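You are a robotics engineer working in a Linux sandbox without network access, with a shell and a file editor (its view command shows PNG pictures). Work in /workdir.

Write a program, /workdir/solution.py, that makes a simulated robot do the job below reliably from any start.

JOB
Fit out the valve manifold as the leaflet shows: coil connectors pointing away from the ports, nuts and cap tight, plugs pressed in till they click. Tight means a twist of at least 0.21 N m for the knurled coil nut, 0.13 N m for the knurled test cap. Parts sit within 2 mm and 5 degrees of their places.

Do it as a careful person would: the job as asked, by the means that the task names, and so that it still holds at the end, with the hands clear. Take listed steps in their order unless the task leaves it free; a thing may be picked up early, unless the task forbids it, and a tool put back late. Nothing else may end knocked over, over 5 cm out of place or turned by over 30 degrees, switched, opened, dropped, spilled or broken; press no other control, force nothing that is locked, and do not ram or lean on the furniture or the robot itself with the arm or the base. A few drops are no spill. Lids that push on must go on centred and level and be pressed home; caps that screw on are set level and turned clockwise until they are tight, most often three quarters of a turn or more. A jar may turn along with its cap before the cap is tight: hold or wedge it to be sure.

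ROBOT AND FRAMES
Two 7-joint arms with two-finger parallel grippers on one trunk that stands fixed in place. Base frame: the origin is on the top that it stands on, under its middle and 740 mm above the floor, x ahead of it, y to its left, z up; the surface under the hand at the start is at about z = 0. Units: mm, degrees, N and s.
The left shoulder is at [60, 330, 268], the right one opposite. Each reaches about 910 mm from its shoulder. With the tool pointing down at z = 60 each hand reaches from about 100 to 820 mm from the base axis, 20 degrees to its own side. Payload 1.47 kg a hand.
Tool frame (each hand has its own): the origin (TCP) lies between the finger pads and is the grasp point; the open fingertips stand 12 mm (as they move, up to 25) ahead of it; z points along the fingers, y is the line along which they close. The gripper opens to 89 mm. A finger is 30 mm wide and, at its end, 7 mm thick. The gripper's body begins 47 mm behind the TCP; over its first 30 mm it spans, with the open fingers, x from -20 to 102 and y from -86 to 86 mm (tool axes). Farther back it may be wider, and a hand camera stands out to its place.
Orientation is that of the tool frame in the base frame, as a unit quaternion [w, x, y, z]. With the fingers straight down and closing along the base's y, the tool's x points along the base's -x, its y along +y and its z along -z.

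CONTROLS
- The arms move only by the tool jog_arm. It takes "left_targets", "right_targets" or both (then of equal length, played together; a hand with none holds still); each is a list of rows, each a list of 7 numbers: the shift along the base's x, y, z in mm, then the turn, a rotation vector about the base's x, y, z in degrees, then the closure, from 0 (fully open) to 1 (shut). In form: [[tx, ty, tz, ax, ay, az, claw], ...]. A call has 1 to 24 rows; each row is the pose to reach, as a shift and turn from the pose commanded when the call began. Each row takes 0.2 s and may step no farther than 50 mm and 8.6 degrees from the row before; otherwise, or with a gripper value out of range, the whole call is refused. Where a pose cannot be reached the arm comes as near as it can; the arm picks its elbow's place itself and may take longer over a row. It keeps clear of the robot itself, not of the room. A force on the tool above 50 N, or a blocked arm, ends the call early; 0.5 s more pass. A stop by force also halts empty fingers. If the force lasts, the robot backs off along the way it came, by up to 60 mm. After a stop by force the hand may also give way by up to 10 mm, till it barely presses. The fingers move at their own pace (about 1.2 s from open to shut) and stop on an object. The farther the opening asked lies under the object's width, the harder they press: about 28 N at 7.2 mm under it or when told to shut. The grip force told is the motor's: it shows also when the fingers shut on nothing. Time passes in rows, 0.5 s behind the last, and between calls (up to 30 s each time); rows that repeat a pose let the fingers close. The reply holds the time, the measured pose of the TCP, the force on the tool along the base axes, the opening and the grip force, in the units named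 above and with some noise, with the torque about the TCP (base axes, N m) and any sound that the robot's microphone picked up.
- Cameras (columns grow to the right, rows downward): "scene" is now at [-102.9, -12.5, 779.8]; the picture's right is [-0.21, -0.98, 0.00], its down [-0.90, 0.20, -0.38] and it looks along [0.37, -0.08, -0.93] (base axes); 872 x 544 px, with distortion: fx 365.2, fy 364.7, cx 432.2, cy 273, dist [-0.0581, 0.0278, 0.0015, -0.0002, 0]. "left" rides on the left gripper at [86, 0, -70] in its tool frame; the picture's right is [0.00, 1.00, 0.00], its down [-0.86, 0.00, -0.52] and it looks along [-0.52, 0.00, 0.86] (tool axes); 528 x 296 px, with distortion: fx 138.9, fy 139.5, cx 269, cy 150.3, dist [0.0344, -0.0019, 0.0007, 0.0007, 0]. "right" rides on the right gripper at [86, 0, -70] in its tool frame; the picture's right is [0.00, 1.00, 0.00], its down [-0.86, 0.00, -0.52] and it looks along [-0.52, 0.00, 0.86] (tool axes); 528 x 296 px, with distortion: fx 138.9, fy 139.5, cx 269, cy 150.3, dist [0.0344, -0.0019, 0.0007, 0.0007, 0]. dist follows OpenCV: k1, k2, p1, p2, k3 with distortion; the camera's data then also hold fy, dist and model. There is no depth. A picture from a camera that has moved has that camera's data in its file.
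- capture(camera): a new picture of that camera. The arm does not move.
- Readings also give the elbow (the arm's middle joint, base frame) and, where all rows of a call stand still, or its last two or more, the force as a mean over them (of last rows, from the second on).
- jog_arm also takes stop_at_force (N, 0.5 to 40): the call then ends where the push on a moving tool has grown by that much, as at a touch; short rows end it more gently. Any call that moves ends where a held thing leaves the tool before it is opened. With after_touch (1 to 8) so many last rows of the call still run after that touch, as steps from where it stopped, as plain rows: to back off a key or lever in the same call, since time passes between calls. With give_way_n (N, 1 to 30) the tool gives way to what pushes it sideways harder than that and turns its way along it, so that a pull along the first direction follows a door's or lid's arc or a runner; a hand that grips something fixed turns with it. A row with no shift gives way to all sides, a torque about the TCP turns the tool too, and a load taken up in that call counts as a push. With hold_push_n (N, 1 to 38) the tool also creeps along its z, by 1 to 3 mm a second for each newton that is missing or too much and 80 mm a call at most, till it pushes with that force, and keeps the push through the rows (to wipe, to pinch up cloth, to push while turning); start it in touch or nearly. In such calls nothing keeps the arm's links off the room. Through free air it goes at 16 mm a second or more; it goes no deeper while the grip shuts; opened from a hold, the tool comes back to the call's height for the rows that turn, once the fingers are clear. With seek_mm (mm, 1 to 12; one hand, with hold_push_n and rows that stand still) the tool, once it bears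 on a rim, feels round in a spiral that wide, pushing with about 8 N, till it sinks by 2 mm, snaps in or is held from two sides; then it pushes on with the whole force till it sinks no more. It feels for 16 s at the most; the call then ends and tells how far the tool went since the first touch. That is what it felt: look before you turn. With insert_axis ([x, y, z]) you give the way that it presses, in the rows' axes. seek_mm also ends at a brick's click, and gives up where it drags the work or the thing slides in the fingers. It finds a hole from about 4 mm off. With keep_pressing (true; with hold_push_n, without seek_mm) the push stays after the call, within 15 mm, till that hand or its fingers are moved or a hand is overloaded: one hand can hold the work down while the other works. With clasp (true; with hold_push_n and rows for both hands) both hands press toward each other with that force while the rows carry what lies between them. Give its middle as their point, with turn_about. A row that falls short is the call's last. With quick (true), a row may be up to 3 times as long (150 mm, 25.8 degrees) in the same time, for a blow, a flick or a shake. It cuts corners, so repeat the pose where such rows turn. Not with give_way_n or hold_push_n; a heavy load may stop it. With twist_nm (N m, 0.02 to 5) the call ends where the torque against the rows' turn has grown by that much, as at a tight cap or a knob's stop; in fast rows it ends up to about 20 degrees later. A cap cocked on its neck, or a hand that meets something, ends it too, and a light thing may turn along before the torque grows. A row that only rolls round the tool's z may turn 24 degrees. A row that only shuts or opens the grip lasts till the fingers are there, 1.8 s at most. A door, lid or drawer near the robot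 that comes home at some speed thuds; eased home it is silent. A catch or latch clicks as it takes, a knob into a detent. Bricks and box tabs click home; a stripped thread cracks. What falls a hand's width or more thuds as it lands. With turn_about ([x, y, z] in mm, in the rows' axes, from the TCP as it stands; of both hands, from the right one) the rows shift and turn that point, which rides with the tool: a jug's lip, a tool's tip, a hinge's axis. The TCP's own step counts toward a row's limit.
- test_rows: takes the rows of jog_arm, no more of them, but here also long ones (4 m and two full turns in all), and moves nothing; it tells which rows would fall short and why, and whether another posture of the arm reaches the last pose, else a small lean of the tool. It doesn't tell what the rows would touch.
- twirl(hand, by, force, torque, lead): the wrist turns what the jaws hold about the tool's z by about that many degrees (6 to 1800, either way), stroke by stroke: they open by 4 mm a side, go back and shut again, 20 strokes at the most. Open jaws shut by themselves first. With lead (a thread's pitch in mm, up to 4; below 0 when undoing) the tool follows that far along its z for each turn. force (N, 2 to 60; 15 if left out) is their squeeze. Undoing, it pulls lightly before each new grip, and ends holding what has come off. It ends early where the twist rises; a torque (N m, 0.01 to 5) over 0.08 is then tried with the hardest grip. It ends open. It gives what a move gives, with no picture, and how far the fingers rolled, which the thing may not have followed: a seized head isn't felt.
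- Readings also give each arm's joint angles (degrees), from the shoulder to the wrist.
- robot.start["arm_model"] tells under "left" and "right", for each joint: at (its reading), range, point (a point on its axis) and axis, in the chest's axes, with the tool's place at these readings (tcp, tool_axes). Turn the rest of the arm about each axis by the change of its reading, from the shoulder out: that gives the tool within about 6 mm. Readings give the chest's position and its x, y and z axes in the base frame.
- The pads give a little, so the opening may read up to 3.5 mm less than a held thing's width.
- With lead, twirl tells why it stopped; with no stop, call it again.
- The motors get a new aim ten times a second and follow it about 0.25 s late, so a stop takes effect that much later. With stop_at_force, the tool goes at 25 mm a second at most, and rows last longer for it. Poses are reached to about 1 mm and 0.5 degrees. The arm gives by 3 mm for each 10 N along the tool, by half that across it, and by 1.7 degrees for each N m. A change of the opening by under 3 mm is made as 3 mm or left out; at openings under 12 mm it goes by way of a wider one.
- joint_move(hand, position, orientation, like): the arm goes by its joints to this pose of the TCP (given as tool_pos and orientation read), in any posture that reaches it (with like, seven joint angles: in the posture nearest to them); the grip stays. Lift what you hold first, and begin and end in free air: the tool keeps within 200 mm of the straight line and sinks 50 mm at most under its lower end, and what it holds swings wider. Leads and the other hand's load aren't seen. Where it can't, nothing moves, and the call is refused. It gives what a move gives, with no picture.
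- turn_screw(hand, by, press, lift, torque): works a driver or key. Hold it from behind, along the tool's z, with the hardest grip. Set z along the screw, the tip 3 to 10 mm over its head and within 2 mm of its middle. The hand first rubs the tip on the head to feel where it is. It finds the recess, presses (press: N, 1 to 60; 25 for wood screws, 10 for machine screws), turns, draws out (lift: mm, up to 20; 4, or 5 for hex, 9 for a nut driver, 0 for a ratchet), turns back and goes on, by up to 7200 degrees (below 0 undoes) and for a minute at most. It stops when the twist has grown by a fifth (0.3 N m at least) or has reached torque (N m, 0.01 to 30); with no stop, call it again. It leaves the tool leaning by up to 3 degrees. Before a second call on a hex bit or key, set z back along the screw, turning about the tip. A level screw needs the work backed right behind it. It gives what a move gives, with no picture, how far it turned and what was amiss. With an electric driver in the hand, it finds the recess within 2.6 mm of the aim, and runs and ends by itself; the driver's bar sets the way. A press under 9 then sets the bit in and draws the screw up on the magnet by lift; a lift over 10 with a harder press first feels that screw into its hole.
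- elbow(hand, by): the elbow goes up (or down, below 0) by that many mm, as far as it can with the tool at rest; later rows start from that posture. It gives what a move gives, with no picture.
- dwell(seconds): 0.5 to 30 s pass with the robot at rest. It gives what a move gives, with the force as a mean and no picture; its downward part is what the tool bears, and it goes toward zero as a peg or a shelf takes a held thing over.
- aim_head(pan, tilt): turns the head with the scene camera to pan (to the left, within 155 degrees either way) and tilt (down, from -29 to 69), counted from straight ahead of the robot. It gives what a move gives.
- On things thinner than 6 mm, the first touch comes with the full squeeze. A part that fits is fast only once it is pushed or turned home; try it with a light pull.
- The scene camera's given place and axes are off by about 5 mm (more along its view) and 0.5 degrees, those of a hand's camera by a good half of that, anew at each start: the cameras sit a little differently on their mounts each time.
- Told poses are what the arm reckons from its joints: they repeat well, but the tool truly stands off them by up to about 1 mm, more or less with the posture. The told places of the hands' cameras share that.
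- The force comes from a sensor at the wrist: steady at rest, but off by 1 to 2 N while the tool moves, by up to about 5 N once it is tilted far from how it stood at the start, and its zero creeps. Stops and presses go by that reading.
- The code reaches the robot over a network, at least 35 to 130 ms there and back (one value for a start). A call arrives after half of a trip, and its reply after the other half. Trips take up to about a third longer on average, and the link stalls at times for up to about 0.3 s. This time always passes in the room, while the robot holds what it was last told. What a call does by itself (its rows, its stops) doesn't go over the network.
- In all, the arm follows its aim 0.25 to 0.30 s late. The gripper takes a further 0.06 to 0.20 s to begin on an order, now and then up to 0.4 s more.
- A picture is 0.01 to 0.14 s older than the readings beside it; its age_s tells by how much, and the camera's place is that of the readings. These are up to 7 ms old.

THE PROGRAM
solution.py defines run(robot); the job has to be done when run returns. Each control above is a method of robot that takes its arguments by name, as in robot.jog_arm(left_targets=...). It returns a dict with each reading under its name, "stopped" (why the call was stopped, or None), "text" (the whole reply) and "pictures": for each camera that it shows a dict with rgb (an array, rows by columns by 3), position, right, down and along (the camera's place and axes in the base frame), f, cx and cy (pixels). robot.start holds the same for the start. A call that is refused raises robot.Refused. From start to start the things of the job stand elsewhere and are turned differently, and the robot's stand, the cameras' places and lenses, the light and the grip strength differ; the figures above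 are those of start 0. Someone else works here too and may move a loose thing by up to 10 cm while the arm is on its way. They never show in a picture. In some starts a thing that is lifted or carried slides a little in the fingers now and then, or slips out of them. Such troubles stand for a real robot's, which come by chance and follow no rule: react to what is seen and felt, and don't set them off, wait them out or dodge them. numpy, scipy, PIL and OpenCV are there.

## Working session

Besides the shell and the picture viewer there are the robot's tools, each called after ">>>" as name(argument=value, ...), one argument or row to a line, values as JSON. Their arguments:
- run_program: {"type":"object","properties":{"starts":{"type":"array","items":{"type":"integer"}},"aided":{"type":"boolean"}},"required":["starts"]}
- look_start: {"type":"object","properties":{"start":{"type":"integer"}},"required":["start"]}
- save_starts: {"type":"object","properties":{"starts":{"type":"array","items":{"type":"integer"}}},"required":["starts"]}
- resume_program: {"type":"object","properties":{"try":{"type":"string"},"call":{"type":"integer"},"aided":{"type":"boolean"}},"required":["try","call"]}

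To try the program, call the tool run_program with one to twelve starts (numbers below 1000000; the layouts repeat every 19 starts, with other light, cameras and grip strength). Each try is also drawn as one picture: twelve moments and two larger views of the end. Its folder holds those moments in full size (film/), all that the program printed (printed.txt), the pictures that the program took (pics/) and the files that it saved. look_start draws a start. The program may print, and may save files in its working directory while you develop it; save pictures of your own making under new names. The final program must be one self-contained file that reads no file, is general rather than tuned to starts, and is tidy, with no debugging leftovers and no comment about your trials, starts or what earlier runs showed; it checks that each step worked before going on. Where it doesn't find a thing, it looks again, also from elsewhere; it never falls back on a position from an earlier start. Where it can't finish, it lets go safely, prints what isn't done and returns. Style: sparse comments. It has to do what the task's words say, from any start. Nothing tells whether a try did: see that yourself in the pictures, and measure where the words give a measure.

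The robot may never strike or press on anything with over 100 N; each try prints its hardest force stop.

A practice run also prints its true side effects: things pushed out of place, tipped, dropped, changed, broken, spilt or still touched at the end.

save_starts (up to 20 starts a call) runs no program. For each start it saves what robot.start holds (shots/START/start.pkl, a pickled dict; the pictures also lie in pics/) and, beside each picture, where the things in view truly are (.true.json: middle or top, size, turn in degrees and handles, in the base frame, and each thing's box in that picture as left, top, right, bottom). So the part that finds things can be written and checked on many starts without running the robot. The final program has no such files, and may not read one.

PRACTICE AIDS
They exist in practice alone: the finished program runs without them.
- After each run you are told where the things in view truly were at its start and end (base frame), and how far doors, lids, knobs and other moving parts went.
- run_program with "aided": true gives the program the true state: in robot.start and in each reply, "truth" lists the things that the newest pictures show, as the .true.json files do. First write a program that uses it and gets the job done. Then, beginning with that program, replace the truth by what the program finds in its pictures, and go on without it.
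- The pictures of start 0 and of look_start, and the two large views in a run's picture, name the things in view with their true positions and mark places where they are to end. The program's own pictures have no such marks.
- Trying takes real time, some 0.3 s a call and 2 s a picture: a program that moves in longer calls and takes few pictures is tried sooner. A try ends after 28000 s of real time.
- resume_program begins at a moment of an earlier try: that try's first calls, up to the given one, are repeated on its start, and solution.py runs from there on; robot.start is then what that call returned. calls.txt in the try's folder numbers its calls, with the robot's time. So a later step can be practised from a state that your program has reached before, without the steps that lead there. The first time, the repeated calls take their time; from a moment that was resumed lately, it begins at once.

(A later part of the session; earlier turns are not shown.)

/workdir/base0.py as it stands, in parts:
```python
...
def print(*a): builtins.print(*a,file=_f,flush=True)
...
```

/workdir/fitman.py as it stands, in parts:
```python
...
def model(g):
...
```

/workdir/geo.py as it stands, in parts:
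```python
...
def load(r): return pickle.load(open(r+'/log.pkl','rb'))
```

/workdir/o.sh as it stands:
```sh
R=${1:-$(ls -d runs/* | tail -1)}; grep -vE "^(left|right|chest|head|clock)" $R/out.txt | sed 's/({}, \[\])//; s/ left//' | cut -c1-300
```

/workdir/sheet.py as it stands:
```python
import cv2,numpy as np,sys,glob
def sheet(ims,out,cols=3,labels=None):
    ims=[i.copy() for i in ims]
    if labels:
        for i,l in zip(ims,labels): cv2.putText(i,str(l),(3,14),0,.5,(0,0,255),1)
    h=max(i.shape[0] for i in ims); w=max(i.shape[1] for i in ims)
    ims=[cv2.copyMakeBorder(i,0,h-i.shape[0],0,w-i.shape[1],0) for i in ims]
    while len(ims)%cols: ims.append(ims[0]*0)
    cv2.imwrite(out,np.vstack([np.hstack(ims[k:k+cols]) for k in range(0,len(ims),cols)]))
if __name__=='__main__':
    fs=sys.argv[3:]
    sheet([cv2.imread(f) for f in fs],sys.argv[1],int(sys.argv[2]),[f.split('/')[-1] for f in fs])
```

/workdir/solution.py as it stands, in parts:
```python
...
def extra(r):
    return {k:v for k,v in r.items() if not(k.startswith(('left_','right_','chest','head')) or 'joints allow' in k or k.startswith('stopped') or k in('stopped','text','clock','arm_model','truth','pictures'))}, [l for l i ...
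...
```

View /workdir/v/a.png

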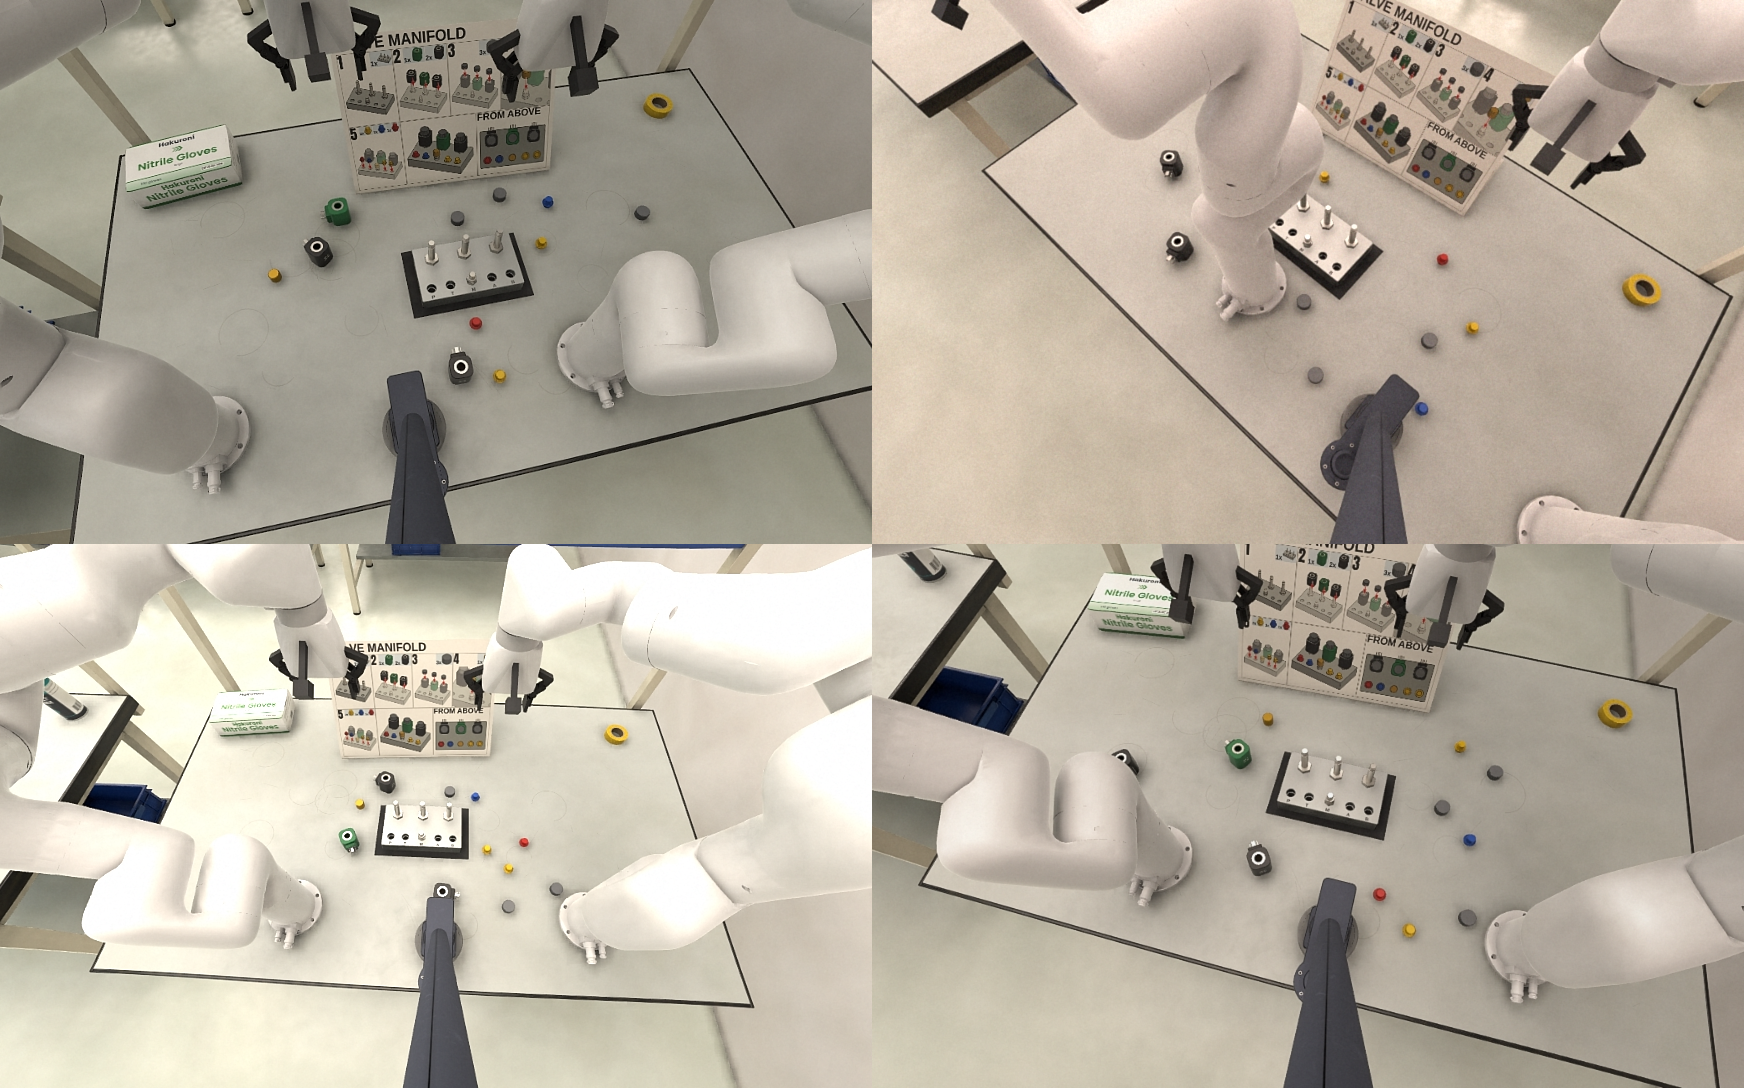

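```bash
cd /workdir; ls runs/012_start0 runs/011_start0; bash o.sh runs/012_start0 | cut -c1-190 | head -70; python - <<'E'
import pickle
L=pickle.load(open('runs/012_start0/log.pkl','rb'))
print(L[3].keys()); print(L[3]['truth'][:2] if 'truth' in L[3] else None)
E
```

```text
runs/011_start0:
calls.txt
film
film.png
out.txt
pics
printed.txt
solution.py

runs/012_start0:
calls.txt
film
film.png
log.pkl
out.txt
pics
printed.txt
solution.py
still t 123.8 [291.5 -50.3 114.5] yaw 139.8 F [0.8, -0.7, -0.4] M [-0.06, -0.01, -0.04] w 27.7 28.2 q7 21.0  dt2.5 
['left_tool_pos', 'left_orientation', 'left_ft_force', 'left_mean force', 'left_moment', 'left_width', 'left_gripper_force', 'left_joint angles', 'left_elbow', "left joints allow a turn abou
twirl t 136.1 [291.4 -50.5 114.4] yaw 122.6 F [0.1, -0.2, -0.4] M [0.01, 0.02, -0.01] w 41.6 0.0 q7 4.1 the twist at the wrist rose to the torque asked for dt20.5 ({'fingers rolled': 9.0, 's
grip40 t 137.6 [291.5 -50.5 114.3] yaw 122.6 F [0.3, -0.3, -0.5] M [0.04, 0.05, 0.0] w 38.9 0.1 q7 4.1  dt2.4 
 t 138.9 [291.7 -50.7 164.9] yaw 122.6 F [0.3, 0.3, -0.3] M [-0.06, 0.04, 0.0] w 38.9 0.0 q7 1.1  dt1.5 
[{'name': 'knurled coil nut', 'centre': [291.0, -50.0, 95.0], 'size': [28.0, 28.0, 16.0], 'yaw': -160.0, 'tilt': 0, 'foot_top_z': [87.0, 103.0]}]
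mv t 140.2 [231.4   9.6 164.8] yaw 122.6 F [0.8, 0.4, -0.5] M [-0.07, 0.12, -0.01] w 44.9 0.1 q7 -4.1  dt1.5 
 t 141.3 [231.3   9.7 164.4] yaw 122.6 F [0.7, 0.4, -0.6] M [-0.06, 0.11, 0.0] w 44.9 0.1 q7 -4.1  dt1.0 
 t 142.4 [231.3   9.7 164.5] yaw 122.6 F [0.6, 0.2, -0.7] M [-0.05, 0.09, 0.0] w 44.9 0.2 q7 -4.1  dt1.1 
 t 143.5 [231.3   9.7 164.4] yaw 122.6 F [0.5, 0.0, -0.7] M [-0.02, 0.07, 0.0] w 44.9 0.0 q7 -4.1  dt1.1 
x+.3 t 144.4 [231.3   9.7 164.4] yaw 122.6 F [0.6, 0.4, -0.8] M [-0.08, 0.08, -0.01] w 44.9 0.1 q7 -4.1  dt1.5 
x+.3 t 145.3 [231.3   9.7 164.4] yaw 122.6 F [0.6, 0.2, -0.8] M [-0.05, 0.08, 0.0] w 44.9 0.1 q7 -4.1  dt0.9 
x+.3 t 146.2 [232.4   9.5 164.4] yaw 122.6 F [0.3, 0.2, -0.5] M [-0.05, 0.04, 0.0] w 44.9 0.1 q7 -4.1  dt1.1 
x-.3 t 147.0 [232.3   9.5 164.4] yaw 122.6 F [0.3, 0.1, -0.7] M [-0.02, 0.05, 0.0] w 44.9 0.1 q7 -4.1  dt0.8 
x-.3 t 147.9 [231.4   9.8 164.4] yaw 122.6 F [0.2, 0.0, -0.6] M [-0.02, 0.03, -0.01] w 44.9 0.1 q7 -4.1  dt0.9 
x-.3 t 148.8 [231.5   9.8 164.4] yaw 122.6 F [0.4, 0.5, -0.5] M [-0.08, 0.05, -0.01] w 44.9 0.0 q7 -4.1  dt0.9 
z-20 t 149.7 [231.6   9.2 144.5] yaw 122.6 F [0.7, 0.3, -0.3] M [-0.05, 0.1, -0.01] w 44.9 0.2 q7 -3.4  dt1.0 
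z-20 t 150.6 [231.1   9.4 124.2] yaw 122.6 F [0.1, 0.4, 0.0] M [-0.07, 0.01, 0.0] w 44.9 0.1 q7 -2.5  dt1.0 
 t 151.7 [231.    9.2 124.5] yaw 122.6 F [0.4, 0.5, -0.1] M [-0.09, 0.07, 0.0] w 44.9 0.0 q7 -2.5  dt1.1 
 t 152.8 [231.    9.2 124.5] yaw 122.6 F [0.5, 0.4, -0.2] M [-0.08, 0.08, 0.0] w 44.9 0.1 q7 -2.5  dt1.7 
 t 155.3 [159.1  66.6 139.5] yaw 59.9 F [0.3, 0.5, -0.7] M [-0.08, 0.04, 0.0] w 44.9 0.0 q7 -60.4  dt2.6 
 t 156.9 [159.   66.4  28.2] yaw 59.9 F [0.5, -0.1, -0.2] M [0.01, 0.07, 0.0] w 44.9 0.1 q7 -58.3  dt2.2 
grip0 t 158.4 [159.   66.4  28.3] yaw 60.3 F [0.4, -0.2, 0.1] M [-0.02, 0.06, 0.0] w 22.1 28.1 q7 -58.0  dt1.7 
 t 159.9 [159.1  66.1 135.2] yaw 59.8 F [0.1, -0.1, -0.8] M [0.0, 0.01, 0.0] w 22.1 27.8 q7 -60.9  dt2.2 
 t 161.8 [232.8 -50.3 134.4] yaw 60.3 F [0.1, 0.7, -1.0] M [-0.11, 0.01, 0.0] w 22.1 28.4 q7 -55.1  dt4.1 
 t 162.9 [232.9 -49.4  97.6] yaw 59.7 F [0.5, -0.1, -0.9] M [0.0, 0.08, 0.01] w 22.1 27.6 q7 -53.3  dt2.2 
 t 164.7 [233.1 -50.3  85.6] yaw 59.9 F [0.7, 0.2, -0.2] M [-0.07, 0.11, 0.03] w 22.1 28.2 q7 -52.6 stopped in row 1 (left hand): the force on the tool changed by as much as was asked; the c
first t 166.5 [233.2 -50.3  85.1] yaw -30.4 F [-0.2, -3.3, -1.7] M [0.05, 0.03, 0.02] w 22.1 28.1 q7 -142.8  dt3.8 
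back t 171.7 [233.3 -50.2  84. ] yaw -110.0 F [0.0, 0.4, -0.4] M [-0.06, 0.04, 0.0] w 21.4 28.2 q7 136.7  dt7.0 
[{'name': 'knurled test cap', 'centre': [233.0, -50.0, 66.0], 'size': [22.0, 22.0, 19.0], 'yaw': -79.0, 'tilt': 0, 'foot_top_z': [57.0, 76.0]}]
fwd t 176.1 [233.1 -50.3  82.5] yaw -30.1 F [2.1, -3.1, -5.8] M [0.02, 0.05, -0.02] w 21.4 28.1 q7 -141.7  dt10.9 
back t 182.3 [233.4 -50.   84.6] yaw -110.2 F [-0.3, 1.7, 4.6] M [0.04, 0.05, 0.02] w 22.1 28.0 q7 136.9  dt9.6 
[{'name': 'knurled test cap', 'centre': [233.0, -50.0, 65.0], 'size': [22.0, 22.0, 19.0], 'yaw': 1.0, 'tilt': 0, 'foot_top_z': [55.0, 74.0]}]
fwd t 185.5 [232.8 -50.1  82.8] yaw -30.3 F [1.6, -0.5, 0.4] M [-0.02, 0.04, 0.02] w 22.1 28.4 q7 -141.4  dt6.3 
back t 190.7 [233.4 -50.4  81.5] yaw -110.0 F [0.0, 0.4, -0.3] M [0.05, 0.1, 0.01] w 21.4 27.7 q7 137.4  dt6.0 
[{'name': 'knurled test cap', 'centre': [233.0, -50.0, 63.0], 'size': [22.0, 22.0, 19.0], 'yaw': 81.0, 'tilt': 0, 'foot_top_z': [54.0, 73.0]}]
fwd t 194.2 [233.2 -50.1  80. ] yaw -30.0 F [1.0, -1.5, -0.3] M [-0.04, 0.01, 0.01] w 21.4 27.8 q7 -140.4  dt8.9 
back t 199.2 [233.  -50.2  80.7] yaw -110.2 F [0.0, 0.1, -0.2] M [0.05, 0.09, 0.02] w 22.1 27.5 q7 137.2  dt6.0 
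[{'name': 'knurled test cap', 'centre': [233.0, -50.0, 61.0], 'size': [22.0, 22.0, 19.0], 'yaw': 161.0, 'tilt': 0, 'foot_top_z': [52.0, 71.0]}]
fwd t 201.5 [233.2 -50.4  80.2] yaw 111.3 F [-0.1, 0.4, -0.3] M [0.01, 0.03, -0.07] w 21.4 27.3 q7 0.2 stopped in row 8 (left hand): the torque grew by the amount asked; the commanded pose i
twirl t 213.4 [233.2 -50.5  80. ] yaw 98.4 F [0.4, 0.0, -0.5] M [-0.03, 0.06, 0.0] w 32.7 0.1 q7 -12.5 the twist at the wrist rose to the torque asked for dt20.6 ({'fingers rolled': 10.0, 's
grip32 t 214.3 [233.2 -50.5  80. ] yaw 98.4 F [0.5, -0.1, -0.7] M [0.0, 0.06, 0.0] w 32.7 0.2 q7 -12.5  dt1.9 
 t 215.6 [232.9 -49.9 150.3] yaw 98.4 F [0.3, 0.2, -0.7] M [-0.05, 0.04, -0.01] w 32.7 0.1 q7 -18.5  dt1.5 
[{'name': 'knurled test cap', 'centre': [233.0, -50.0, 61.0], 'size': [22.0, 22.0, 19.0], 'yaw': 21.0, 'tilt': 0, 'foot_top_z': [51.0, 70.0]}]
 t 217.6 [ 157.  -118.5  149.6] yaw 60.1 F [0.5, 0.0, -0.7] M [-0.01, 0.07, -0.01] w 44.9 0.0 q7 -39.1  dt2.4 
 t 220.1 [ 157.3 -118.3   38.4] yaw 60.1 F [0.0, -0.3, -0.5] M [0.01, 0.0, -0.01] w 44.9 0.1 q7 -28.4  dt2.8 
grip0 t 221.5 [ 157.4 -118.3   38.4] yaw 60.3 F [0.4, -0.2, -0.4] M [0.01, 0.06, 0.0] w 14.9 27.7 q7 -28.4  dt1.8 
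 t 223.1 [ 157.1 -117.5  139.4] yaw 59.7 F [0.3, -0.4, -0.6] M [0.05, 0.03, 0.0] w 14.9 28.0 q7 -39.2  dt2.9 
 t 225.6 [232.8 -89.  139.6] yaw 0.1 F [0.6, 0.0, -0.8] M [-0.02, 0.08, -0.01] w 14.9 28.0 q7 -109.3  dt4.4 
 t 226.8 [232.9 -88.4  80.6] yaw 0.1 F [0.5, -0.2, -0.5] M [0.02, 0.06, -0.01] w 14.9 28.1 q7 -103.5  dt2.6 
 t 228.3 [232.6 -89.2  71.8] yaw -0.5 F [0.2, -0.1, -0.4] M [-0.01, 0.05, 0.0] w 14.9 27.8 q7 -102.8 stopped in row 1 (left hand): the force on the tool changed by as much as was asked; the 
push t 229.4 [232.7 -89.   70.9] yaw -0.5 F [-0.8, -1.6, -0.3] M [-0.07, 0.07, -0.01] w 14.9 27.9 q7 -102.9  dt1.6 
push t 230.5 [232.7 -89.2  69.9] yaw -0.5 F [0.1, -1.2, -0.1] M [-0.02, 0.13, 0.0] w 14.9 28.0 q7 -102.7  dt2.2 
push t 231.5 [232.9 -89.3  68.8] yaw -0.5 F [-1.6, -0.4, -0.4] M [-0.04, 0.17, -0.01] w 14.9 27.8 q7 -102.7  dt1.9 
push t 232.6 [232.8 -89.2  68.5] yaw -0.5 F [-1.6, -1.4, 0.5] M [-0.03, 0.17, -0.01] w 14.9 27.6 q7 -102.6  dt1.9 
push t 233.7 [232.7 -89.2  67.2] yaw -0.3 F [-0.7, -0.4, -0.2] M [-0.06, 0.13, -0.01] w 14.9 27.9 q7 -102.4  dt2.2 
push t 234.7 [232.7 -89.1  66.4] yaw -0.3 F [-1.0, -2.0, -0.1] M [-0.1, 0.12, -0.01] w 14.9 27.5 q7 -102.4  dt2.5 
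push t 235.8 [232.7 -89.2  65.6] yaw -0.3 F [-0.5, -0.8, -0.1] M [-0.06, 0.05, 0.0] w 14.9 27.9 q7 -102.2  dt2.2 
push t 236.9 [232.8 -89.4  65.5] yaw -0.3 F [-0.1, 0.1, 1.9] M [-0.03, 0.1, -0.01] w 14.9 27.8 q7 -102.1  dt2.2 
push t 238.0 [232.9 -89.4  65.4] yaw -0.3 F [-1.0, -0.1, 3.7] M [-0.08, 0.1, -0.01] w 14.9 27.5 q7 -102.2  dt1.8 
push t 239.0 [232.9 -89.5  65.4] yaw -0.3 F [-1.5, 0.4, 6.2] M [0.01, 0.1, -0.01] w 14.9 27.5 q7 -102.1  dt2.8 
push t 240.1 [232.9 -89.7  65.3] yaw -0.3 F [-1.8, 1.3, 8.1] M [0.04, 0.12, 0.0] w 14.9 28.0 q7 -102.1  dt1.7 
push t 241.2 [232.4 -89.5  64.2] yaw -0.3 F [-2.5, 2.6, 9.3] M [0.0, 0.16, -0.01] w 14.9 28.2 q7 -102.0  dt1.6 ({'heard': 'snap'}, [])
push t 242.2 [232.5 -89.6  64.2] yaw -0.5 F [-3.7, 4.2, 11.9] M [0.0, 0.18, -0.01] w 14.9 27.4 q7 -102.1  dt1.6 
push t 243.3 [232.4 -89.6  64.2] yaw -0.5 F [-4.4, 5.3, 14.4] M [0.06, 0.15, -0.03] w 14.9 28.4 q7 -102.0  dt2.6 
push t 244.4 [232.4 -89.6  64.1] yaw -0.6 F [-4.8, 6.3, 17.0] M [0.12, 0.17, -0.01] w 14.9 28.1 q7 -102.0  dt2.2 
push t 245.5 [232.4 -89.6  64.1] yaw -0.6 F [-5.3, 7.9, 19.4] M [0.1, 0.15, 0.02] w 14.9 27.2 q7 -101.9  dt2.7 
[{'name': 'port plug', 'centre': [233.0, -89.0, 38.0], 'size': [23.0, 23.0, 23.0], 'yaw': 101.0, 'tilt': 0, 'foot_top_z': [26.0, 49.0]}]
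grip21 t 247.3 [232.4 -89.5  64. ] yaw -0.5 F [0.6, -0.1, -0.7] M [-0.01, 0.09, -0.01] w 20.8 0.1 q7 -101.9  dt3.0 
 t 248.6 [232.7 -88.8 125.9] yaw -0.5 F [0.8, -0.3, -0.4] M [0.05, 0.12, 0.0] w 20.8 0.1 q7 -108.5  dt1.7 
dict_keys(['stopped', 'text', 'clock', 'left_tool_pos', 'left_orientation', 'left_ft_force', 'left_moment', 'left_width', 'left_gripper_force', 'left_joint angles', 'left_elbow', 'right_tool_pos', 'right_orientation', 'right_ft_force', 'right_moment', 'right_width', 'right_gripper_force', 'right_joint angles', 'right_elbow', "left joints allow a turn about the tool's z of", 'chest position', 'chest axes', 'head pan, tilt', 'stopped in row 1 (left hand)', 'truth', 'pictures', 'taken'])
[{'name': 'solenoid coil', 'centre': [300.0, -51.0, 65.0], 'size': [38.0, 57.0, 44.0], 'yaw': -93.0, 'tilt': 0, 'foot_top_z': [43.0, 87.0]}, {'name': 'solenoid coil', 'centre': [99.0, 155.0, 22.0], 'size': [38.0, 57.0, 44.0], 'yaw': 155.0, 'tilt': 0, 'foot_top_z': [0.0, 44.0]}]
```

```bash
mkdir -p /workdir/src && cd /workdir && cat > src/a_head.py <<'E'
"""Fits out the valve manifold: coils, coil nuts, test cap and port plugs, in the leaflet's order.

Lengths are in mm, angles in degrees, forces in N. A hand pose is (x, y, z, swing, tilt): swing is
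the tool's yaw counted from the line out of the arm's own base, tilt its lean about the closing axis.
"""
from dataclasses import dataclass, field

import cv2
import numpy as np
from scipy.ndimage import map_coordinates
from scipy.optimize import least_squares
from scipy.spatial.transform import Rotation

DOWN = np.diag([-1.0, 1.0, -1.0])
TRAVEL_Z = 175.0
LANE = (320.0, 400.0)
SWING = (40.0, 320.0)


class Failure(Exception):
    pass


def wrap(angle, period=360.0):
    return (angle + period / 2) % period - period / 2


def heading(angle):
    angle = np.radians(angle)
    return np.stack([np.cos(angle), np.sin(angle)], -1)


def bearing(vector):
    return np.degrees(np.arctan2(vector[..., 1], vector[..., 0]))


def norm(vectors):
    return np.linalg.norm(vectors, axis=-1)


def spin(yaw):
    c, s = heading(yaw)
    return np.array([[c, -s, 0.0], [s, c, 0.0], [0.0, 0.0, 1.0]])


def tool_axes(yaw, tilt):
    angles = np.stack(np.broadcast_arrays(yaw, tilt), -1)
    return Rotation.from_euler('ZY', angles, degrees=True).as_matrix() @ DOWN


def fingertip(width):
    """How far the fingertips stand ahead of the TCP at this opening."""
    return np.sqrt(55.0 ** 2 - (width / 2 - 8.9) ** 2) - 30.0

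E
cat > src/c_arm.py <<'E'

class Arm:
    def __init__(self, robot, side):
        self.robot, self.side = robot, side
        self.sign = 1 if side == 'left' else -1
        self.state = robot.start
        self.model = robot.start['arm_model'][side]
        self.shoulder = np.add(robot.start['chest position'], self.model['point'][0])
        self.base = self.shoulder[:2]
        self.opening = self.width
        self.camera_error = np.zeros(6)

    def read(self, name):
        return np.array(self.state[f'{self.side}_{name}'], float)

    @property
    def position(self):
        return self.read('tool_pos')

    @property
    def axes(self):
        return Rotation.from_quat(np.roll(self.read('orientation'), -1)).as_matrix()

    @property
    def width(self):
        return float(self.read('width'))

    @property
    def force(self):
        mean = self.state.get(f'{self.side}_mean force')
        return self.read('ft_force') if mean is None else np.array(mean, float)

    @property
    def pose(self):
        yaw, tilt, _ = Rotation.from_matrix(self.axes @ DOWN).as_euler('ZYX', degrees=True)
        rough = 180 + self.sign * self.read('joint angles')[6]
        swing = rough + wrap(yaw - bearing(self.position[:2] - self.base) - rough)
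        return np.r_[self.position, swing, tilt]

    @property
    def claw(self):
        return float(np.clip(1 - (self.opening - 1) / 87.8, 0, 1))

    def yaw(self, poses):
        return poses[..., 3] + bearing(poses[..., :2] - self.base)

    def swing(self, xy, yaw):
        return (yaw - bearing(np.asarray(xy) - self.base)) % 360

    def call(self, name, **arguments):
        self.state = getattr(self.robot, name)(**arguments)
        return self.state['stopped']

    def jog(self, rows, **options):
        return self.call('jog_arm', **{f'{self.side}_targets': np.asarray(rows, float).tolist()}, **options)

    def shift(self, offset, step=45.0, **options):
        """Moves by an offset from the commanded pose and settles."""
        count = int(np.clip(np.ceil(norm(offset) / step), 1, 22))
        shares = np.minimum(np.arange(1, count + 3) / count, 1)
        return self.jog([[*(share * np.asarray(offset)), 0, 0, 0, self.claw] for share in shares], **options)

    def grip(self, opening):
        self.opening = opening
        self.jog([[0, 0, 0, 0, 0, 0, self.claw]])

    def sample(self, waypoints, step=44.0):
        """Poses along the waypoints, no more than one row apart."""
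        poses, last = [], self.pose
        for pose in np.asarray(waypoints, float):
            fine = last + np.linspace(0, 1, 21)[:, None] * (pose - last)
            turn = 20 * np.abs(np.diff(np.unwrap(self.yaw(fine), period=360))).max()
            count = int(max(norm(pose[:3] - last[:3]) / step, np.hypot(turn, pose[4] - last[4]) / 7.6)) + 1
            poses += [last + (pose - last) * (i + 1) / count for i in range(count)]
            last = pose
        return np.array(poses)

    def rows(self, poses, position, axes):
        turns = Rotation.from_matrix(tool_axes(self.yaw(poses), poses[:, 4]) @ axes.T).as_rotvec(degrees=True)
        for i in range(1, len(turns)):
            other = turns[i] * (1 - 360 / max(norm(turns[i]), 1e-6))
            if norm(other - turns[i - 1]) < norm(turns[i] - turns[i - 1]):
                turns[i] = other
        return np.c_[poses[:, :3] - position, turns, np.full(len(poses), self.claw)]

    def follow(self, waypoints, step=44.0, **options):
        """Runs through the waypoints; True if the hand got to the last one."""
        poses = self.sample(waypoints, step)
        poses = np.vstack([poses, poses[-1]])
        position, axes = self.position, self.axes
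        for part in np.array_split(poses, np.ceil(len(poses) / 22)):
            if self.jog(self.rows(part, position, axes), **options):
                return False
            position, axes = part[-1, :3], tool_axes(self.yaw(part[-1]), part[-1, 4])
        error = self.pose - poses[-1]
        return norm(error[:3]) < 3 and norm(error[3:]) < 3

    def can_follow(self, waypoints):
        poses = self.sample(waypoints)
        keep = np.unique(np.linspace(0, len(poses) - 1, 24).round().astype(int))
        rows = self.rows(poses, self.position, self.axes)[keep]
        try:
            return 'fall short' not in self.robot.test_rows(**{f'{self.side}_targets': rows.tolist()})['text']
        except self.robot.Refused:
            return False

    def route(self, goal):
        """Waypoints up, along the lane between the bases and the leaflet, and down to the goal."""
        start, goal = self.pose, np.asarray(goal, float)
        height = max(TRAVEL_Z, min(start[2], goal[2]))
        over_start, over_goal = start.copy(), goal.copy()
        over_start[2], over_goal[2] = max(start[2], height), max(goal[2], height)
        if norm(goal[:2] - start[:2]) < 130 and norm(goal[3:] - start[3:]) < 25:
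            middle = []
        else:
            middle = [np.r_[np.clip(pose[0], *LANE), pose[1:]] for pose in (over_start, over_goal)]
        return [over_start, *middle, over_goal, goal]

    def travel(self, goal):
        return self.follow(self.route(goal))

    def straighten(self):
        """Brings the elbow back above the line from the base to the hand."""
        joints = self.read('joint angles')
        if abs(joints[2]) > 25 or abs(joints[4]) > 25:
            pose = self.pose
            like = [-self.sign * bearing(pose[:2] - self.base), -10, 0, 120, 0, 70, self.sign * (pose[3] - 180)]
            try:
                self.call('joint_move', hand=self.side, position=self.position.tolist(),
                          orientation=self.read('orientation').tolist(), like=[float(q) for q in like])
            except self.robot.Refused:
                pass

    def park(self):
        self.travel([LANE[0], self.base[1] + 310 * self.sign, 250, 180, 0])
        self.straighten()

E
cat > src/dev.py <<'E'

# ---------------------------------------------------------------- development harness
import builtins, pickle, time, traceback, zlib
np.set_printoptions(suppress=True, precision=1, linewidth=220)
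_out = open('out.txt', 'w')
def log(*a): builtins.print(*a, file=_out, flush=True)
class Spy:
    def __init__(s, robot):
        s._r = robot; s.start = robot.start; s.Refused = robot.Refused; s.last = dict(robot.start); s.pics = []; s.n = 0; s.t0 = time.time()
    def __getattr__(s, name):
        def f(**k):
            t = time.time(); s.n += 1
            try: r = getattr(s._r, name)(**k)
            except s.Refused as e:
                log('#%d' % s.n, name, 'REFUSED', e); raise
            if name == 'capture':
                s.pics.append({**{a: b for a, b in s.last.items() if a not in ('pictures', 'arm_model', 'text', 'truth')}, **r, 'n': s.n})
                log('#%d' % s.n, 'capture', k['camera'], 'pic', len(s.pics) - 1)
            elif name == 'test_rows':
                log('#%d' % s.n, 'test', list(k)[0][0], r['text'].replace(' hand would fall short', '').replace('the arm would ', '').replace(' mm and 0.0 degrees', '')[:260])
            else:
                s.last = r
                h = k.get('hand') or ('left' if 'left_targets' in k else 'right')
                q = r[h + '_orientation']; R = Rotation.from_quat(np.roll(q, -1)).as_matrix()
                e = Rotation.from_matrix(R @ DOWN).as_euler('ZYX', degrees=True)
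                log('#%d' % s.n, name[:3], h[0], 't%.0f' % r['clock'], r[h + '_tool_pos'], 'yaw %.1f tilt %.1f' % tuple(e[:2]), 'F', r.get(h + '_mean force') or r[h + '_ft_force'], 'Mz', r[h + '_moment'][2], 'w', r[h + '_width'],
                    'q', np.round(r[h + '_joint angles']).astype(int).tolist(), {a: b for a, b in k.items() if 'targets' not in a and a not in ('hand', 'position', 'orientation', 'like')} or '', r.get('heard') or '', (r['stopped'] or '')[:100], r.get('fingers rolled', ''))
            return r
        return f
    def dump(s):
        open('log.pkz', 'wb').write(zlib.compress(pickle.dumps(s.pics), 1)); log('real time %.0f' % (time.time() - s.t0))
_run = run
def run(robot):
    spy = Spy(robot)
    try: _run(spy)
    except Exception:
        log(traceback.format_exc()); builtins.print(traceback.format_exc()[-300:])
    spy.dump()
E
cat > build.sh <<'E'
#!/bin/bash
# usage: build.sh final | dev [extra.py]
cd /workdir
if [ "$1" = final ]; then cat src/[a-e]_*.py > solution.py; else cat src/[a-e]_*.py $2 src/dev.py $3 > solution.py; fi
cat src/[a-e]_*.py > lib.py
python -m py_compile solution.py && wc -l solution.py
E
chmod +x build.sh
cat > x1.py <<'E'
def run(robot):
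    L,R=Arm(robot,'left'),Arm(robot,'right')
    for a in (L,R):
        a.park()
    robot.capture(camera='scene')
    m=[t for t in robot.start['truth'] if t['name']=='valve manifold'][0]['centre']
    for a in (L,R):
        s=a.sign
        for p in ([150,690*s,280,180,0],[330,480*s,280,180,0],[330,150*s,280,180+60*s,0]):
            a.travel(p); robot.capture(camera=a.side)
        for z,sw in ((175,60),(175,140),(175,220),(175,300),(135,250),(135,180),(135,110)):
            a.follow([[320,m[1],z,sw,0]]) if (z,sw)!=(175,60) else a.travel([320,m[1],z,sw,0])
            robot.capture(camera=a.side)
        a.park()
    robot.aim_head(pan=0,tilt=66)
    robot.capture(camera='scene')
E
./build.sh dev x1.py
```

```text
245 solution.py
```

>>> run_program(
  starts=[6,7,14,11],
  aided=true,
)

```text
start 6: the program ran to its end; ended at 95 s after 53 calls; force stops 0; side effects: none; picture: runs/016_start6/film.png
truly, at the start (base frame, mm): solenoid coil middle [136.0, 654.0, 22.0], turned 126.0 degrees; solenoid coil middle [251.0, 617.0, 22.0], turned -38.0 degrees; solenoid coil middle [9.0, 488.0, 22.0], turned 103.0 degrees; knurled coil nut middle [5.0, 125.0, 8.0], turned 125.0 degrees; knurled coil nut middle [95.0, 232.0, 8.0], turned -162.0 degrees; knurled coil nut middle [190.0, 9.0, 8.0], turned 93.0 degrees; knurled test cap middle [337.0, 446.0, 10.0], turned -6.0 degrees; port plug middle [344.0, 84.0, 12.0], turned 19.0 degrees; port plug middle [81.0, -50.0, 12.0], turned 40.0 degrees; port plug middle [262.0, -38.0, 12.0], turned 58.0 degrees; port plug middle [340.0, 388.0, 12.0], turned -48.0 degrees; leaflet middle [544.0, 323.0, 133.0], turned -87.0 degrees; valve manifold middle [215.0, 300.0, 50.0], turned -90.0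 degrees
truly, at the end (base frame, mm): solenoid coil middle [136.0, 654.0, 22.0], turned 126.0 degrees; solenoid coil middle [251.0, 617.0, 22.0], turned -38.0 degrees; solenoid coil middle [9.0, 488.0, 22.0], turned 103.0 degrees; knurled coil nut middle [5.0, 125.0, 8.0], turned 125.0 degrees; knurled coil nut middle [95.0, 232.0, 8.0], turned -162.0 degrees; knurled coil nut middle [190.0, 9.0, 8.0], turned 93.0 degrees; knurled test cap middle [337.0, 446.0, 10.0], turned -6.0 degrees; port plug middle [344.0, 84.0, 12.0], turned 19.0 degrees; port plug middle [81.0, -50.0, 12.0], turned 40.0 degrees; port plug middle [262.0, -38.0, 12.0], turned 58.0 degrees; port plug middle [340.0, 388.0, 12.0], turned -48.0 degrees; box of nitrile gloves middle [570.0, 830.0, 33.0], turned -84.0 degrees; leaflet middle [544.0, 323.0, 133.0], turned -87.0 degrees; valve manifold middle [215.0, 300.0, 50.0], turned -90.0 degrees

start 7: the program ran to its end; ended at 101 s after 52 calls; force stops 0; side effects: none; picture: runs/016_start7/film.png
truly, at the start (base frame, mm): solenoid coil middle [90.0, -94.0, 22.0], turned -92.0 degrees; solenoid coil middle [441.0, 79.0, 22.0], turned 1.0 degrees; solenoid coil middle [365.0, 125.0, 22.0], turned -48.0 degrees; knurled coil nut middle [324.0, -538.0, 8.0], turned 150.0 degrees; knurled coil nut middle [387.0, -161.0, 8.0], turned -95.0 degrees; knurled coil nut middle [426.0, -260.0, 8.0], turned -115.0 degrees; knurled test cap middle [331.0, 209.0, 10.0], turned 129.0 degrees; port plug middle [160.0, -142.0, 12.0], turned -65.0 degrees; port plug middle [386.0, -353.0, 12.0], turned -116.0 degrees; port plug middle [295.0, -309.0, 12.0], turned 62.0 degrees; port plug middle [59.0, -159.0, 12.0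], turned -166.0 degrees; leaflet middle [577.0, -182.0, 133.0], turned -93.0 degrees; valve manifold middle [265.0, -150.0, 50.0], turned -90.0 degrees
truly, at the end (base frame, mm): solenoid coil middle [90.0, -94.0, 22.0], turned -92.0 degrees; solenoid coil middle [441.0, 79.0, 22.0], turned 1.0 degrees; solenoid coil middle [365.0, 125.0, 22.0], turned -48.0 degrees; knurled coil nut middle [324.0, -538.0, 8.0], turned 150.0 degrees; knurled coil nut middle [387.0, -161.0, 8.0], turned -95.0 degrees; knurled coil nut middle [426.0, -260.0, 8.0], turned -115.0 degrees; knurled test cap middle [331.0, 209.0, 10.0], turned 129.0 degrees; port plug middle [160.0, -142.0, 12.0], turned -65.0 degrees; port plug middle [386.0, -353.0, 12.0], turned -116.0 degrees; port plug middle [295.0, -309.0, 12.0], turned 62.0 degrees; port plug middle [59.0, -159.0, 12.0], turned -166.0 degrees; insulating tape middle [600.0, -700.0, 10.0], turned -90.0 degrees

start 14: the program ran to its end; ended at 98 s after 52 calls; force stops 0; side effects: none; picture: runs/016_start14/film.png
truly, at the start (base frame, mm): solenoid coil middle [397.0, 162.0, 22.0], turned -22.0 degrees; solenoid coil middle [217.0, 223.0, 22.0], turned 115.0 degrees; solenoid coil middle [102.0, -13.0, 22.0], turned 175.0 degrees; knurled coil nut middle [129.0, -267.0, 8.0], turned 177.0 degrees; knurled coil nut middle [380.0, -14.0, 8.0], turned 10.0 degrees; knurled coil nut middle [83.0, -154.0, 8.0], turned 29.0 degrees; knurled test cap middle [331.0, 218.0, 10.0], turned 100.0 degrees; port plug middle [241.0, -200.0, 12.0], turned -8.0 degrees; port plug middle [365.0, -82.0, 12.0], turned 94.0 degrees; port plug middle [172.0, -158.0, 12.0], turned 29.0 degrees; port plug middle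 [218.0, -108.0, 12.0], turned 49.0 degrees; leaflet middle [588.0, 91.0, 133.0], turned -87.0 degrees; valve manifold middle [265.0, 50.0, 50.0], turned -90.0 degrees
truly, at the end (base frame, mm): solenoid coil middle [397.0, 162.0, 22.0], turned -22.0 degrees; solenoid coil middle [217.0, 223.0, 22.0], turned 115.0 degrees; solenoid coil middle [102.0, -13.0, 22.0], turned 175.0 degrees; knurled coil nut middle [129.0, -267.0, 8.0], turned 177.0 degrees; knurled coil nut middle [380.0, -14.0, 8.0], turned 10.0 degrees; knurled coil nut middle [83.0, -154.0, 8.0], turned 29.0 degrees; knurled test cap middle [331.0, 218.0, 10.0], turned 100.0 degrees; port plug middle [241.0, -200.0, 12.0], turned -8.0 degrees; port plug middle [365.0, -82.0, 12.0], turned 94.0 degrees; port plug middle [172.0, -158.0, 12.0], turned 29.0 degrees; port plug middle [218.0, -108.0, 12.0], turned 49.0 degrees; box of nitrile gloves middle [620.0, 580.0, 33.0], turned -84.0 degrees; insulating tape middle [600.0, -500.0, 10.0], turned -90.0 degrees

start 11: the program ran to its end; ended at 100 s after 52 calls; force stops 0; side effects: none; picture: runs/016_start11/film.png
truly, at the start (base frame, mm): solenoid coil middle [102.0, 151.0, 22.0], turned -56.0 degrees; solenoid coil middle [300.0, 254.0, 22.0], turned -29.0 degrees; solenoid coil middle [213.0, 453.0, 22.0], turned 131.0 degrees; knurled coil nut middle [286.0, -162.0, 8.0], turned 120.0 degrees; knurled coil nut middle [88.0, -232.0, 8.0], turned 152.0 degrees; knurled coil nut middle [389.0, -256.0, 8.0], turned -105.0 degrees; knurled test cap middle [397.0, 217.0, 10.0], turned -24.0 degrees; port plug middle [91.0, -75.0, 12.0], turned -165.0 degrees; port plug middle [232.0, -220.0, 12.0], turned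 -113.0 degrees; port plug middle [429.0, -180.0, 12.0], turned 173.0 degrees; port plug middle [42.0, -135.0, 12.0], turned 125.0 degrees; leaflet middle [589.0, 106.0, 133.0], turned -88.0 degrees; valve manifold middle [265.0, 50.0, 50.0], turned -90.0 degrees; box of nitrile gloves middle [620.0, 580.0, 33.0], turned -84.0 degrees
truly, at the end (base frame, mm): solenoid coil middle [102.0, 151.0, 22.0], turned -56.0 degrees; solenoid coil middle [300.0, 254.0, 22.0], turned -29.0 degrees; knurled coil nut middle [286.0, -162.0, 8.0], turned 120.0 degrees; knurled coil nut middle [88.0, -232.0, 8.0], turned 152.0 degrees; knurled coil nut middle [389.0, -256.0, 8.0], turned -105.0 degrees; knurled test cap middle [397.0, 217.0, 10.0], turned -24.0 degrees; port plug middle [91.0, -75.0, 12.0], turned -165.0 degrees; port plug middle [232.0, -220.0, 12.0], turned -113.0 degrees; port plug middle [429.0, -180.0, 12.0], turned 173.0 degrees; port plug middle [42.0, -135.0, 12.0], turned 125.0 degrees; box of nitrile gloves middle [620.0, 580.0, 33.0], turned -84.0 degrees; insulating tape middle [600.0, -500.0, 10.0], turned -90.0 degrees
```

```bash
cd /workdir; ls runs | tail -4; cut -c1-200 runs/*_start14/out.txt | grep -v capture | head -50; tail -qn1 runs/01[6-9]*/out.txt
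```

```text
016_start11
016_start14
016_start6
016_start7
#1 jog l t4 [357.6, 446.8, 285.9] yaw 124.8 tilt 0.1 F [0.3, -0.2, 0.0] Mz 0.0 w 88.8 q [33, -44, -40, 134, -27, 83, -50]    
#2 jog l t9 [320.3, 640.6, 249.9] yaw -129.9 tilt -0.1 F [-0.02, -0.05, -0.2] Mz 0.0 w 88.8 q [8, -22, -51, 126, -18, 69, 15]    
#3 joi l t11 [320.7, 641.0, 250.1] yaw -130.1 tilt -0.0 F [0.2, 0.0, -0.2] Mz 0.0 w 88.8 q [-49, -13, -1, 127, 0, 66, 0]    
#4 jog r t15 [360.0, -377.2, 255.6] yaw -113.3 tilt 0.2 F [0.3, -0.7, 0.6] Mz 0.0 w 88.8 q [-2, -34, -6, 143, -3, 71, -72]    
#5 jog r t20 [319.8, -639.9, 250.1] yaw 130.1 tilt -0.0 F [0.21, -0.6, 0.2] Mz 0.0 w 88.8 q [-35, -14, -14, 127, -3, 66, 3]    
#7 jog l t23 [149.9, 689.7, 279.4] yaw -104.0 tilt -0.1 F [-0.5, -0.26, -0.22] Mz 0.0 w 88.8 q [-60, -21, -14, 129, -6, 72, 5]    
#9 jog l t26 [329.5, 479.9, 280.1] yaw -150.9 tilt -0.1 F [0.07, -0.65, -0.09] Mz 0.0 w 88.8 q [-37, -34, 6, 139, 4, 75, -4]    
#11 jog l t29 [330.5, 149.8, 280.6] yaw -153.8 tilt 0.1 F [-0.01, -0.52, -0.07] Mz 0.0 w 88.8 q [-22, -44, 42, 135, 28, 82, 32]    
#13 jog l t33 [324.2, 96.4, 223.3] yaw 101.4 tilt 0.2 F [0.3, 0.0, 0.0] Mz 0.0 w 88.8 q [2, -28, 35, 139, 18, 65, -52]    
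#14 jog l t37 [319.4, 50.3, 174.7] yaw 13.1 tilt 0.1 F [0.2, -0.16, -0.15] Mz 0.0 w 88.8 q [19, -15, 27, 140, 8, 54, -126]    
#16 jog l t40 [319.9, 50.2, 175.1] yaw 92.8 tilt 0.0 F [0.2, -0.4, 0.0] Mz 0.0 w 88.8 q [7, -17, 39, 140, 13, 54, -51]    
#18 jog l t43 [320.5, 49.2, 174.8] yaw 172.9 tilt -0.2 F [0.2, 0.0, -0.1] Mz 0.0 w 88.8 q [-7, -20, 52, 139, 19, 56, 25]    
#20 jog l t46 [320.0, 50.3, 175.1] yaw -107.2 tilt 0.0 F [0.1, 0.0, -0.2] Mz 0.0 w 88.8 q [-23, -32, 64, 138, 33, 61, 93]    
#22 jog l t48 [320.1, 50.3, 135.0] yaw -156.9 tilt -0.0 F [-0.3, -0.3, 0.3] Mz 0.0 w 88.8 q [-17, -19, 63, 142, 22, 49, 53]    
#24 jog l t51 [319.9, 49.8, 134.9] yaw 132.7 tilt -0.0 F [-0.1, -0.4, 0.0] Mz 0.0 w 88.8 q [-3, -14, 49, 143, 14, 47, -11]    
#26 jog l t54 [320.0, 50.5, 135.0] yaw 62.8 tilt 0.3 F [0.1, 0.0, -0.4] Mz 0.0 w 88.8 q [6, -12, 40, 143, 11, 46, -79]    
#28 jog l t58 [319.9, 355.8, 214.1] yaw 152.0 tilt 0.2 F [-0.1, -0.7, 0.3] Mz 0.0 w 88.8 q [-25, -45, 16, 155, 12, 69, -46]    
#29 jog l t62 [319.7, 640.0, 250.1] yaw -129.8 tilt -0.2 F [-0.13, 0.2, -0.05] Mz 0.0 w 88.8 q [-58, -13, 7, 127, 2, 66, -2]    
#30 jog r t64 [149.7, -689.3, 279.7] yaw 103.9 tilt 0.1 F [-0.97, -0.35, 0.48] Mz 0.0 w 88.8 q [-50, -23, -22, 129, -9, 72, 8]    
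#32 jog r t68 [329.9, -481.0, 280.1] yaw 150.9 tilt 0.0 F [-0.17, 0.18, 0.31] Mz 0.0 w 88.8 q [-26, -33, -2, 138, -1, 75, 1]    
#34 jog r t71 [330.5, -149.8, 280.5] yaw 153.7 tilt 0.0 F [-0.01, 0.08, 0.53] Mz 0.0 w 88.8 q [-12, -38, 35, 135, 21, 79, 39]    
#36 jog r t74 [320.0, 50.5, 174.2] yaw 115.5 tilt -0.1 F [0.03, 0.62, 0.34] Mz 0.0 w 88.8 q [-42, -25, 91, 123, 29, 60, 98]    
#38 jog r t77 [319.9, 49.6, 176.1] yaw -164.3 tilt -0.0 F [-0.2, 0.1, 0.4] Mz 0.0 w 88.8 q [-48, -8, 102, 124, 9, 55, 33]    
#40 jog r t80 [320.0, 50.2, 174.5] yaw -84.4 tilt 0.3 F [0.0, -0.3, 0.5] Mz -0.01 w 88.8 q [-57, -4, 112, 124, 5, 54, -44]    
#42 jog r t83 [319.8, 49.8, 174.4] yaw -4.2 tilt -0.2 F [-0.2, -0.4, 0.4] Mz 0.0 w 88.8 q [-59, -4, 114, 124, 4, 55, -124]    
#44 jog r t86 [320.2, 50.0, 135.9] yaw -54.6 tilt 0.1 F [0.2, -0.1, 0.2] Mz 0.01 w 88.8 q [-62, -11, 116, 127, 13, 48, -80]    
#46 jog r t88 [320.1, 49.8, 134.6] yaw -124.5 tilt 0.1 F [-0.5, -0.3, 0.7] Mz 0.0 w 88.8 q [-51, -20, 103, 126, 26, 52, -19]    
#48 jog r t91 [320.1, 49.9, 135.1] yaw 166.1 tilt 0.0 F [-0.2, 0.0, 0.5] Mz 0.0 w 88.8 q [-47, -36, 95, 124, 42, 60, 39]    
#50 jog r t96 [319.8, -640.4, 250.1] yaw 129.8 tilt -0.1 F [-0.29, -0.68, 0.72] Mz 0.01 w 88.8 q [-59, -13, 8, 127, 2, 66, -2]    
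#51 aim r t97 [319.9, -640.2, 250.1] yaw 129.9 tilt -0.1 F [-0.1, 0.0, 0.6] Mz 0.0 w 88.8 q [-59, -13, 8, 127, 2, 66, -2] {'pan': 0, 'tilt': 66}   
real time 114
real time 116
real time 114
real time 114
real time 117
```

```bash
cd /workdir; cat > dv.py <<'E'
import pickle,zlib,glob,numpy as np,cv2
from sheet import sheet
np.set_printoptions(suppress=True,precision=2,linewidth=200)
def load(r): return pickle.loads(zlib.decompress(open(r+'/log.pkz','rb').read()))
def pic(l): return list(l['pictures'].items())[0]
def bgr(l): return np.ascontiguousarray(pic(l)[1]['rgb'][:,:,::-1])
E
python - <<'E'
from dv import *
L=load('runs/016_start6'); M=load('runs/016_start14')
sheet([bgr(L[i]) for i in (1,2,3,4,6,9,11,13,15)]+[bgr(M[i]) for i in (1,2,3,11,12,13)],'v/a.png',3)
sheet([bgr(x[i]) for x in (L,M) for i in (0,-1)],'v/b.png',2)
E
```

```text
(no output)
```

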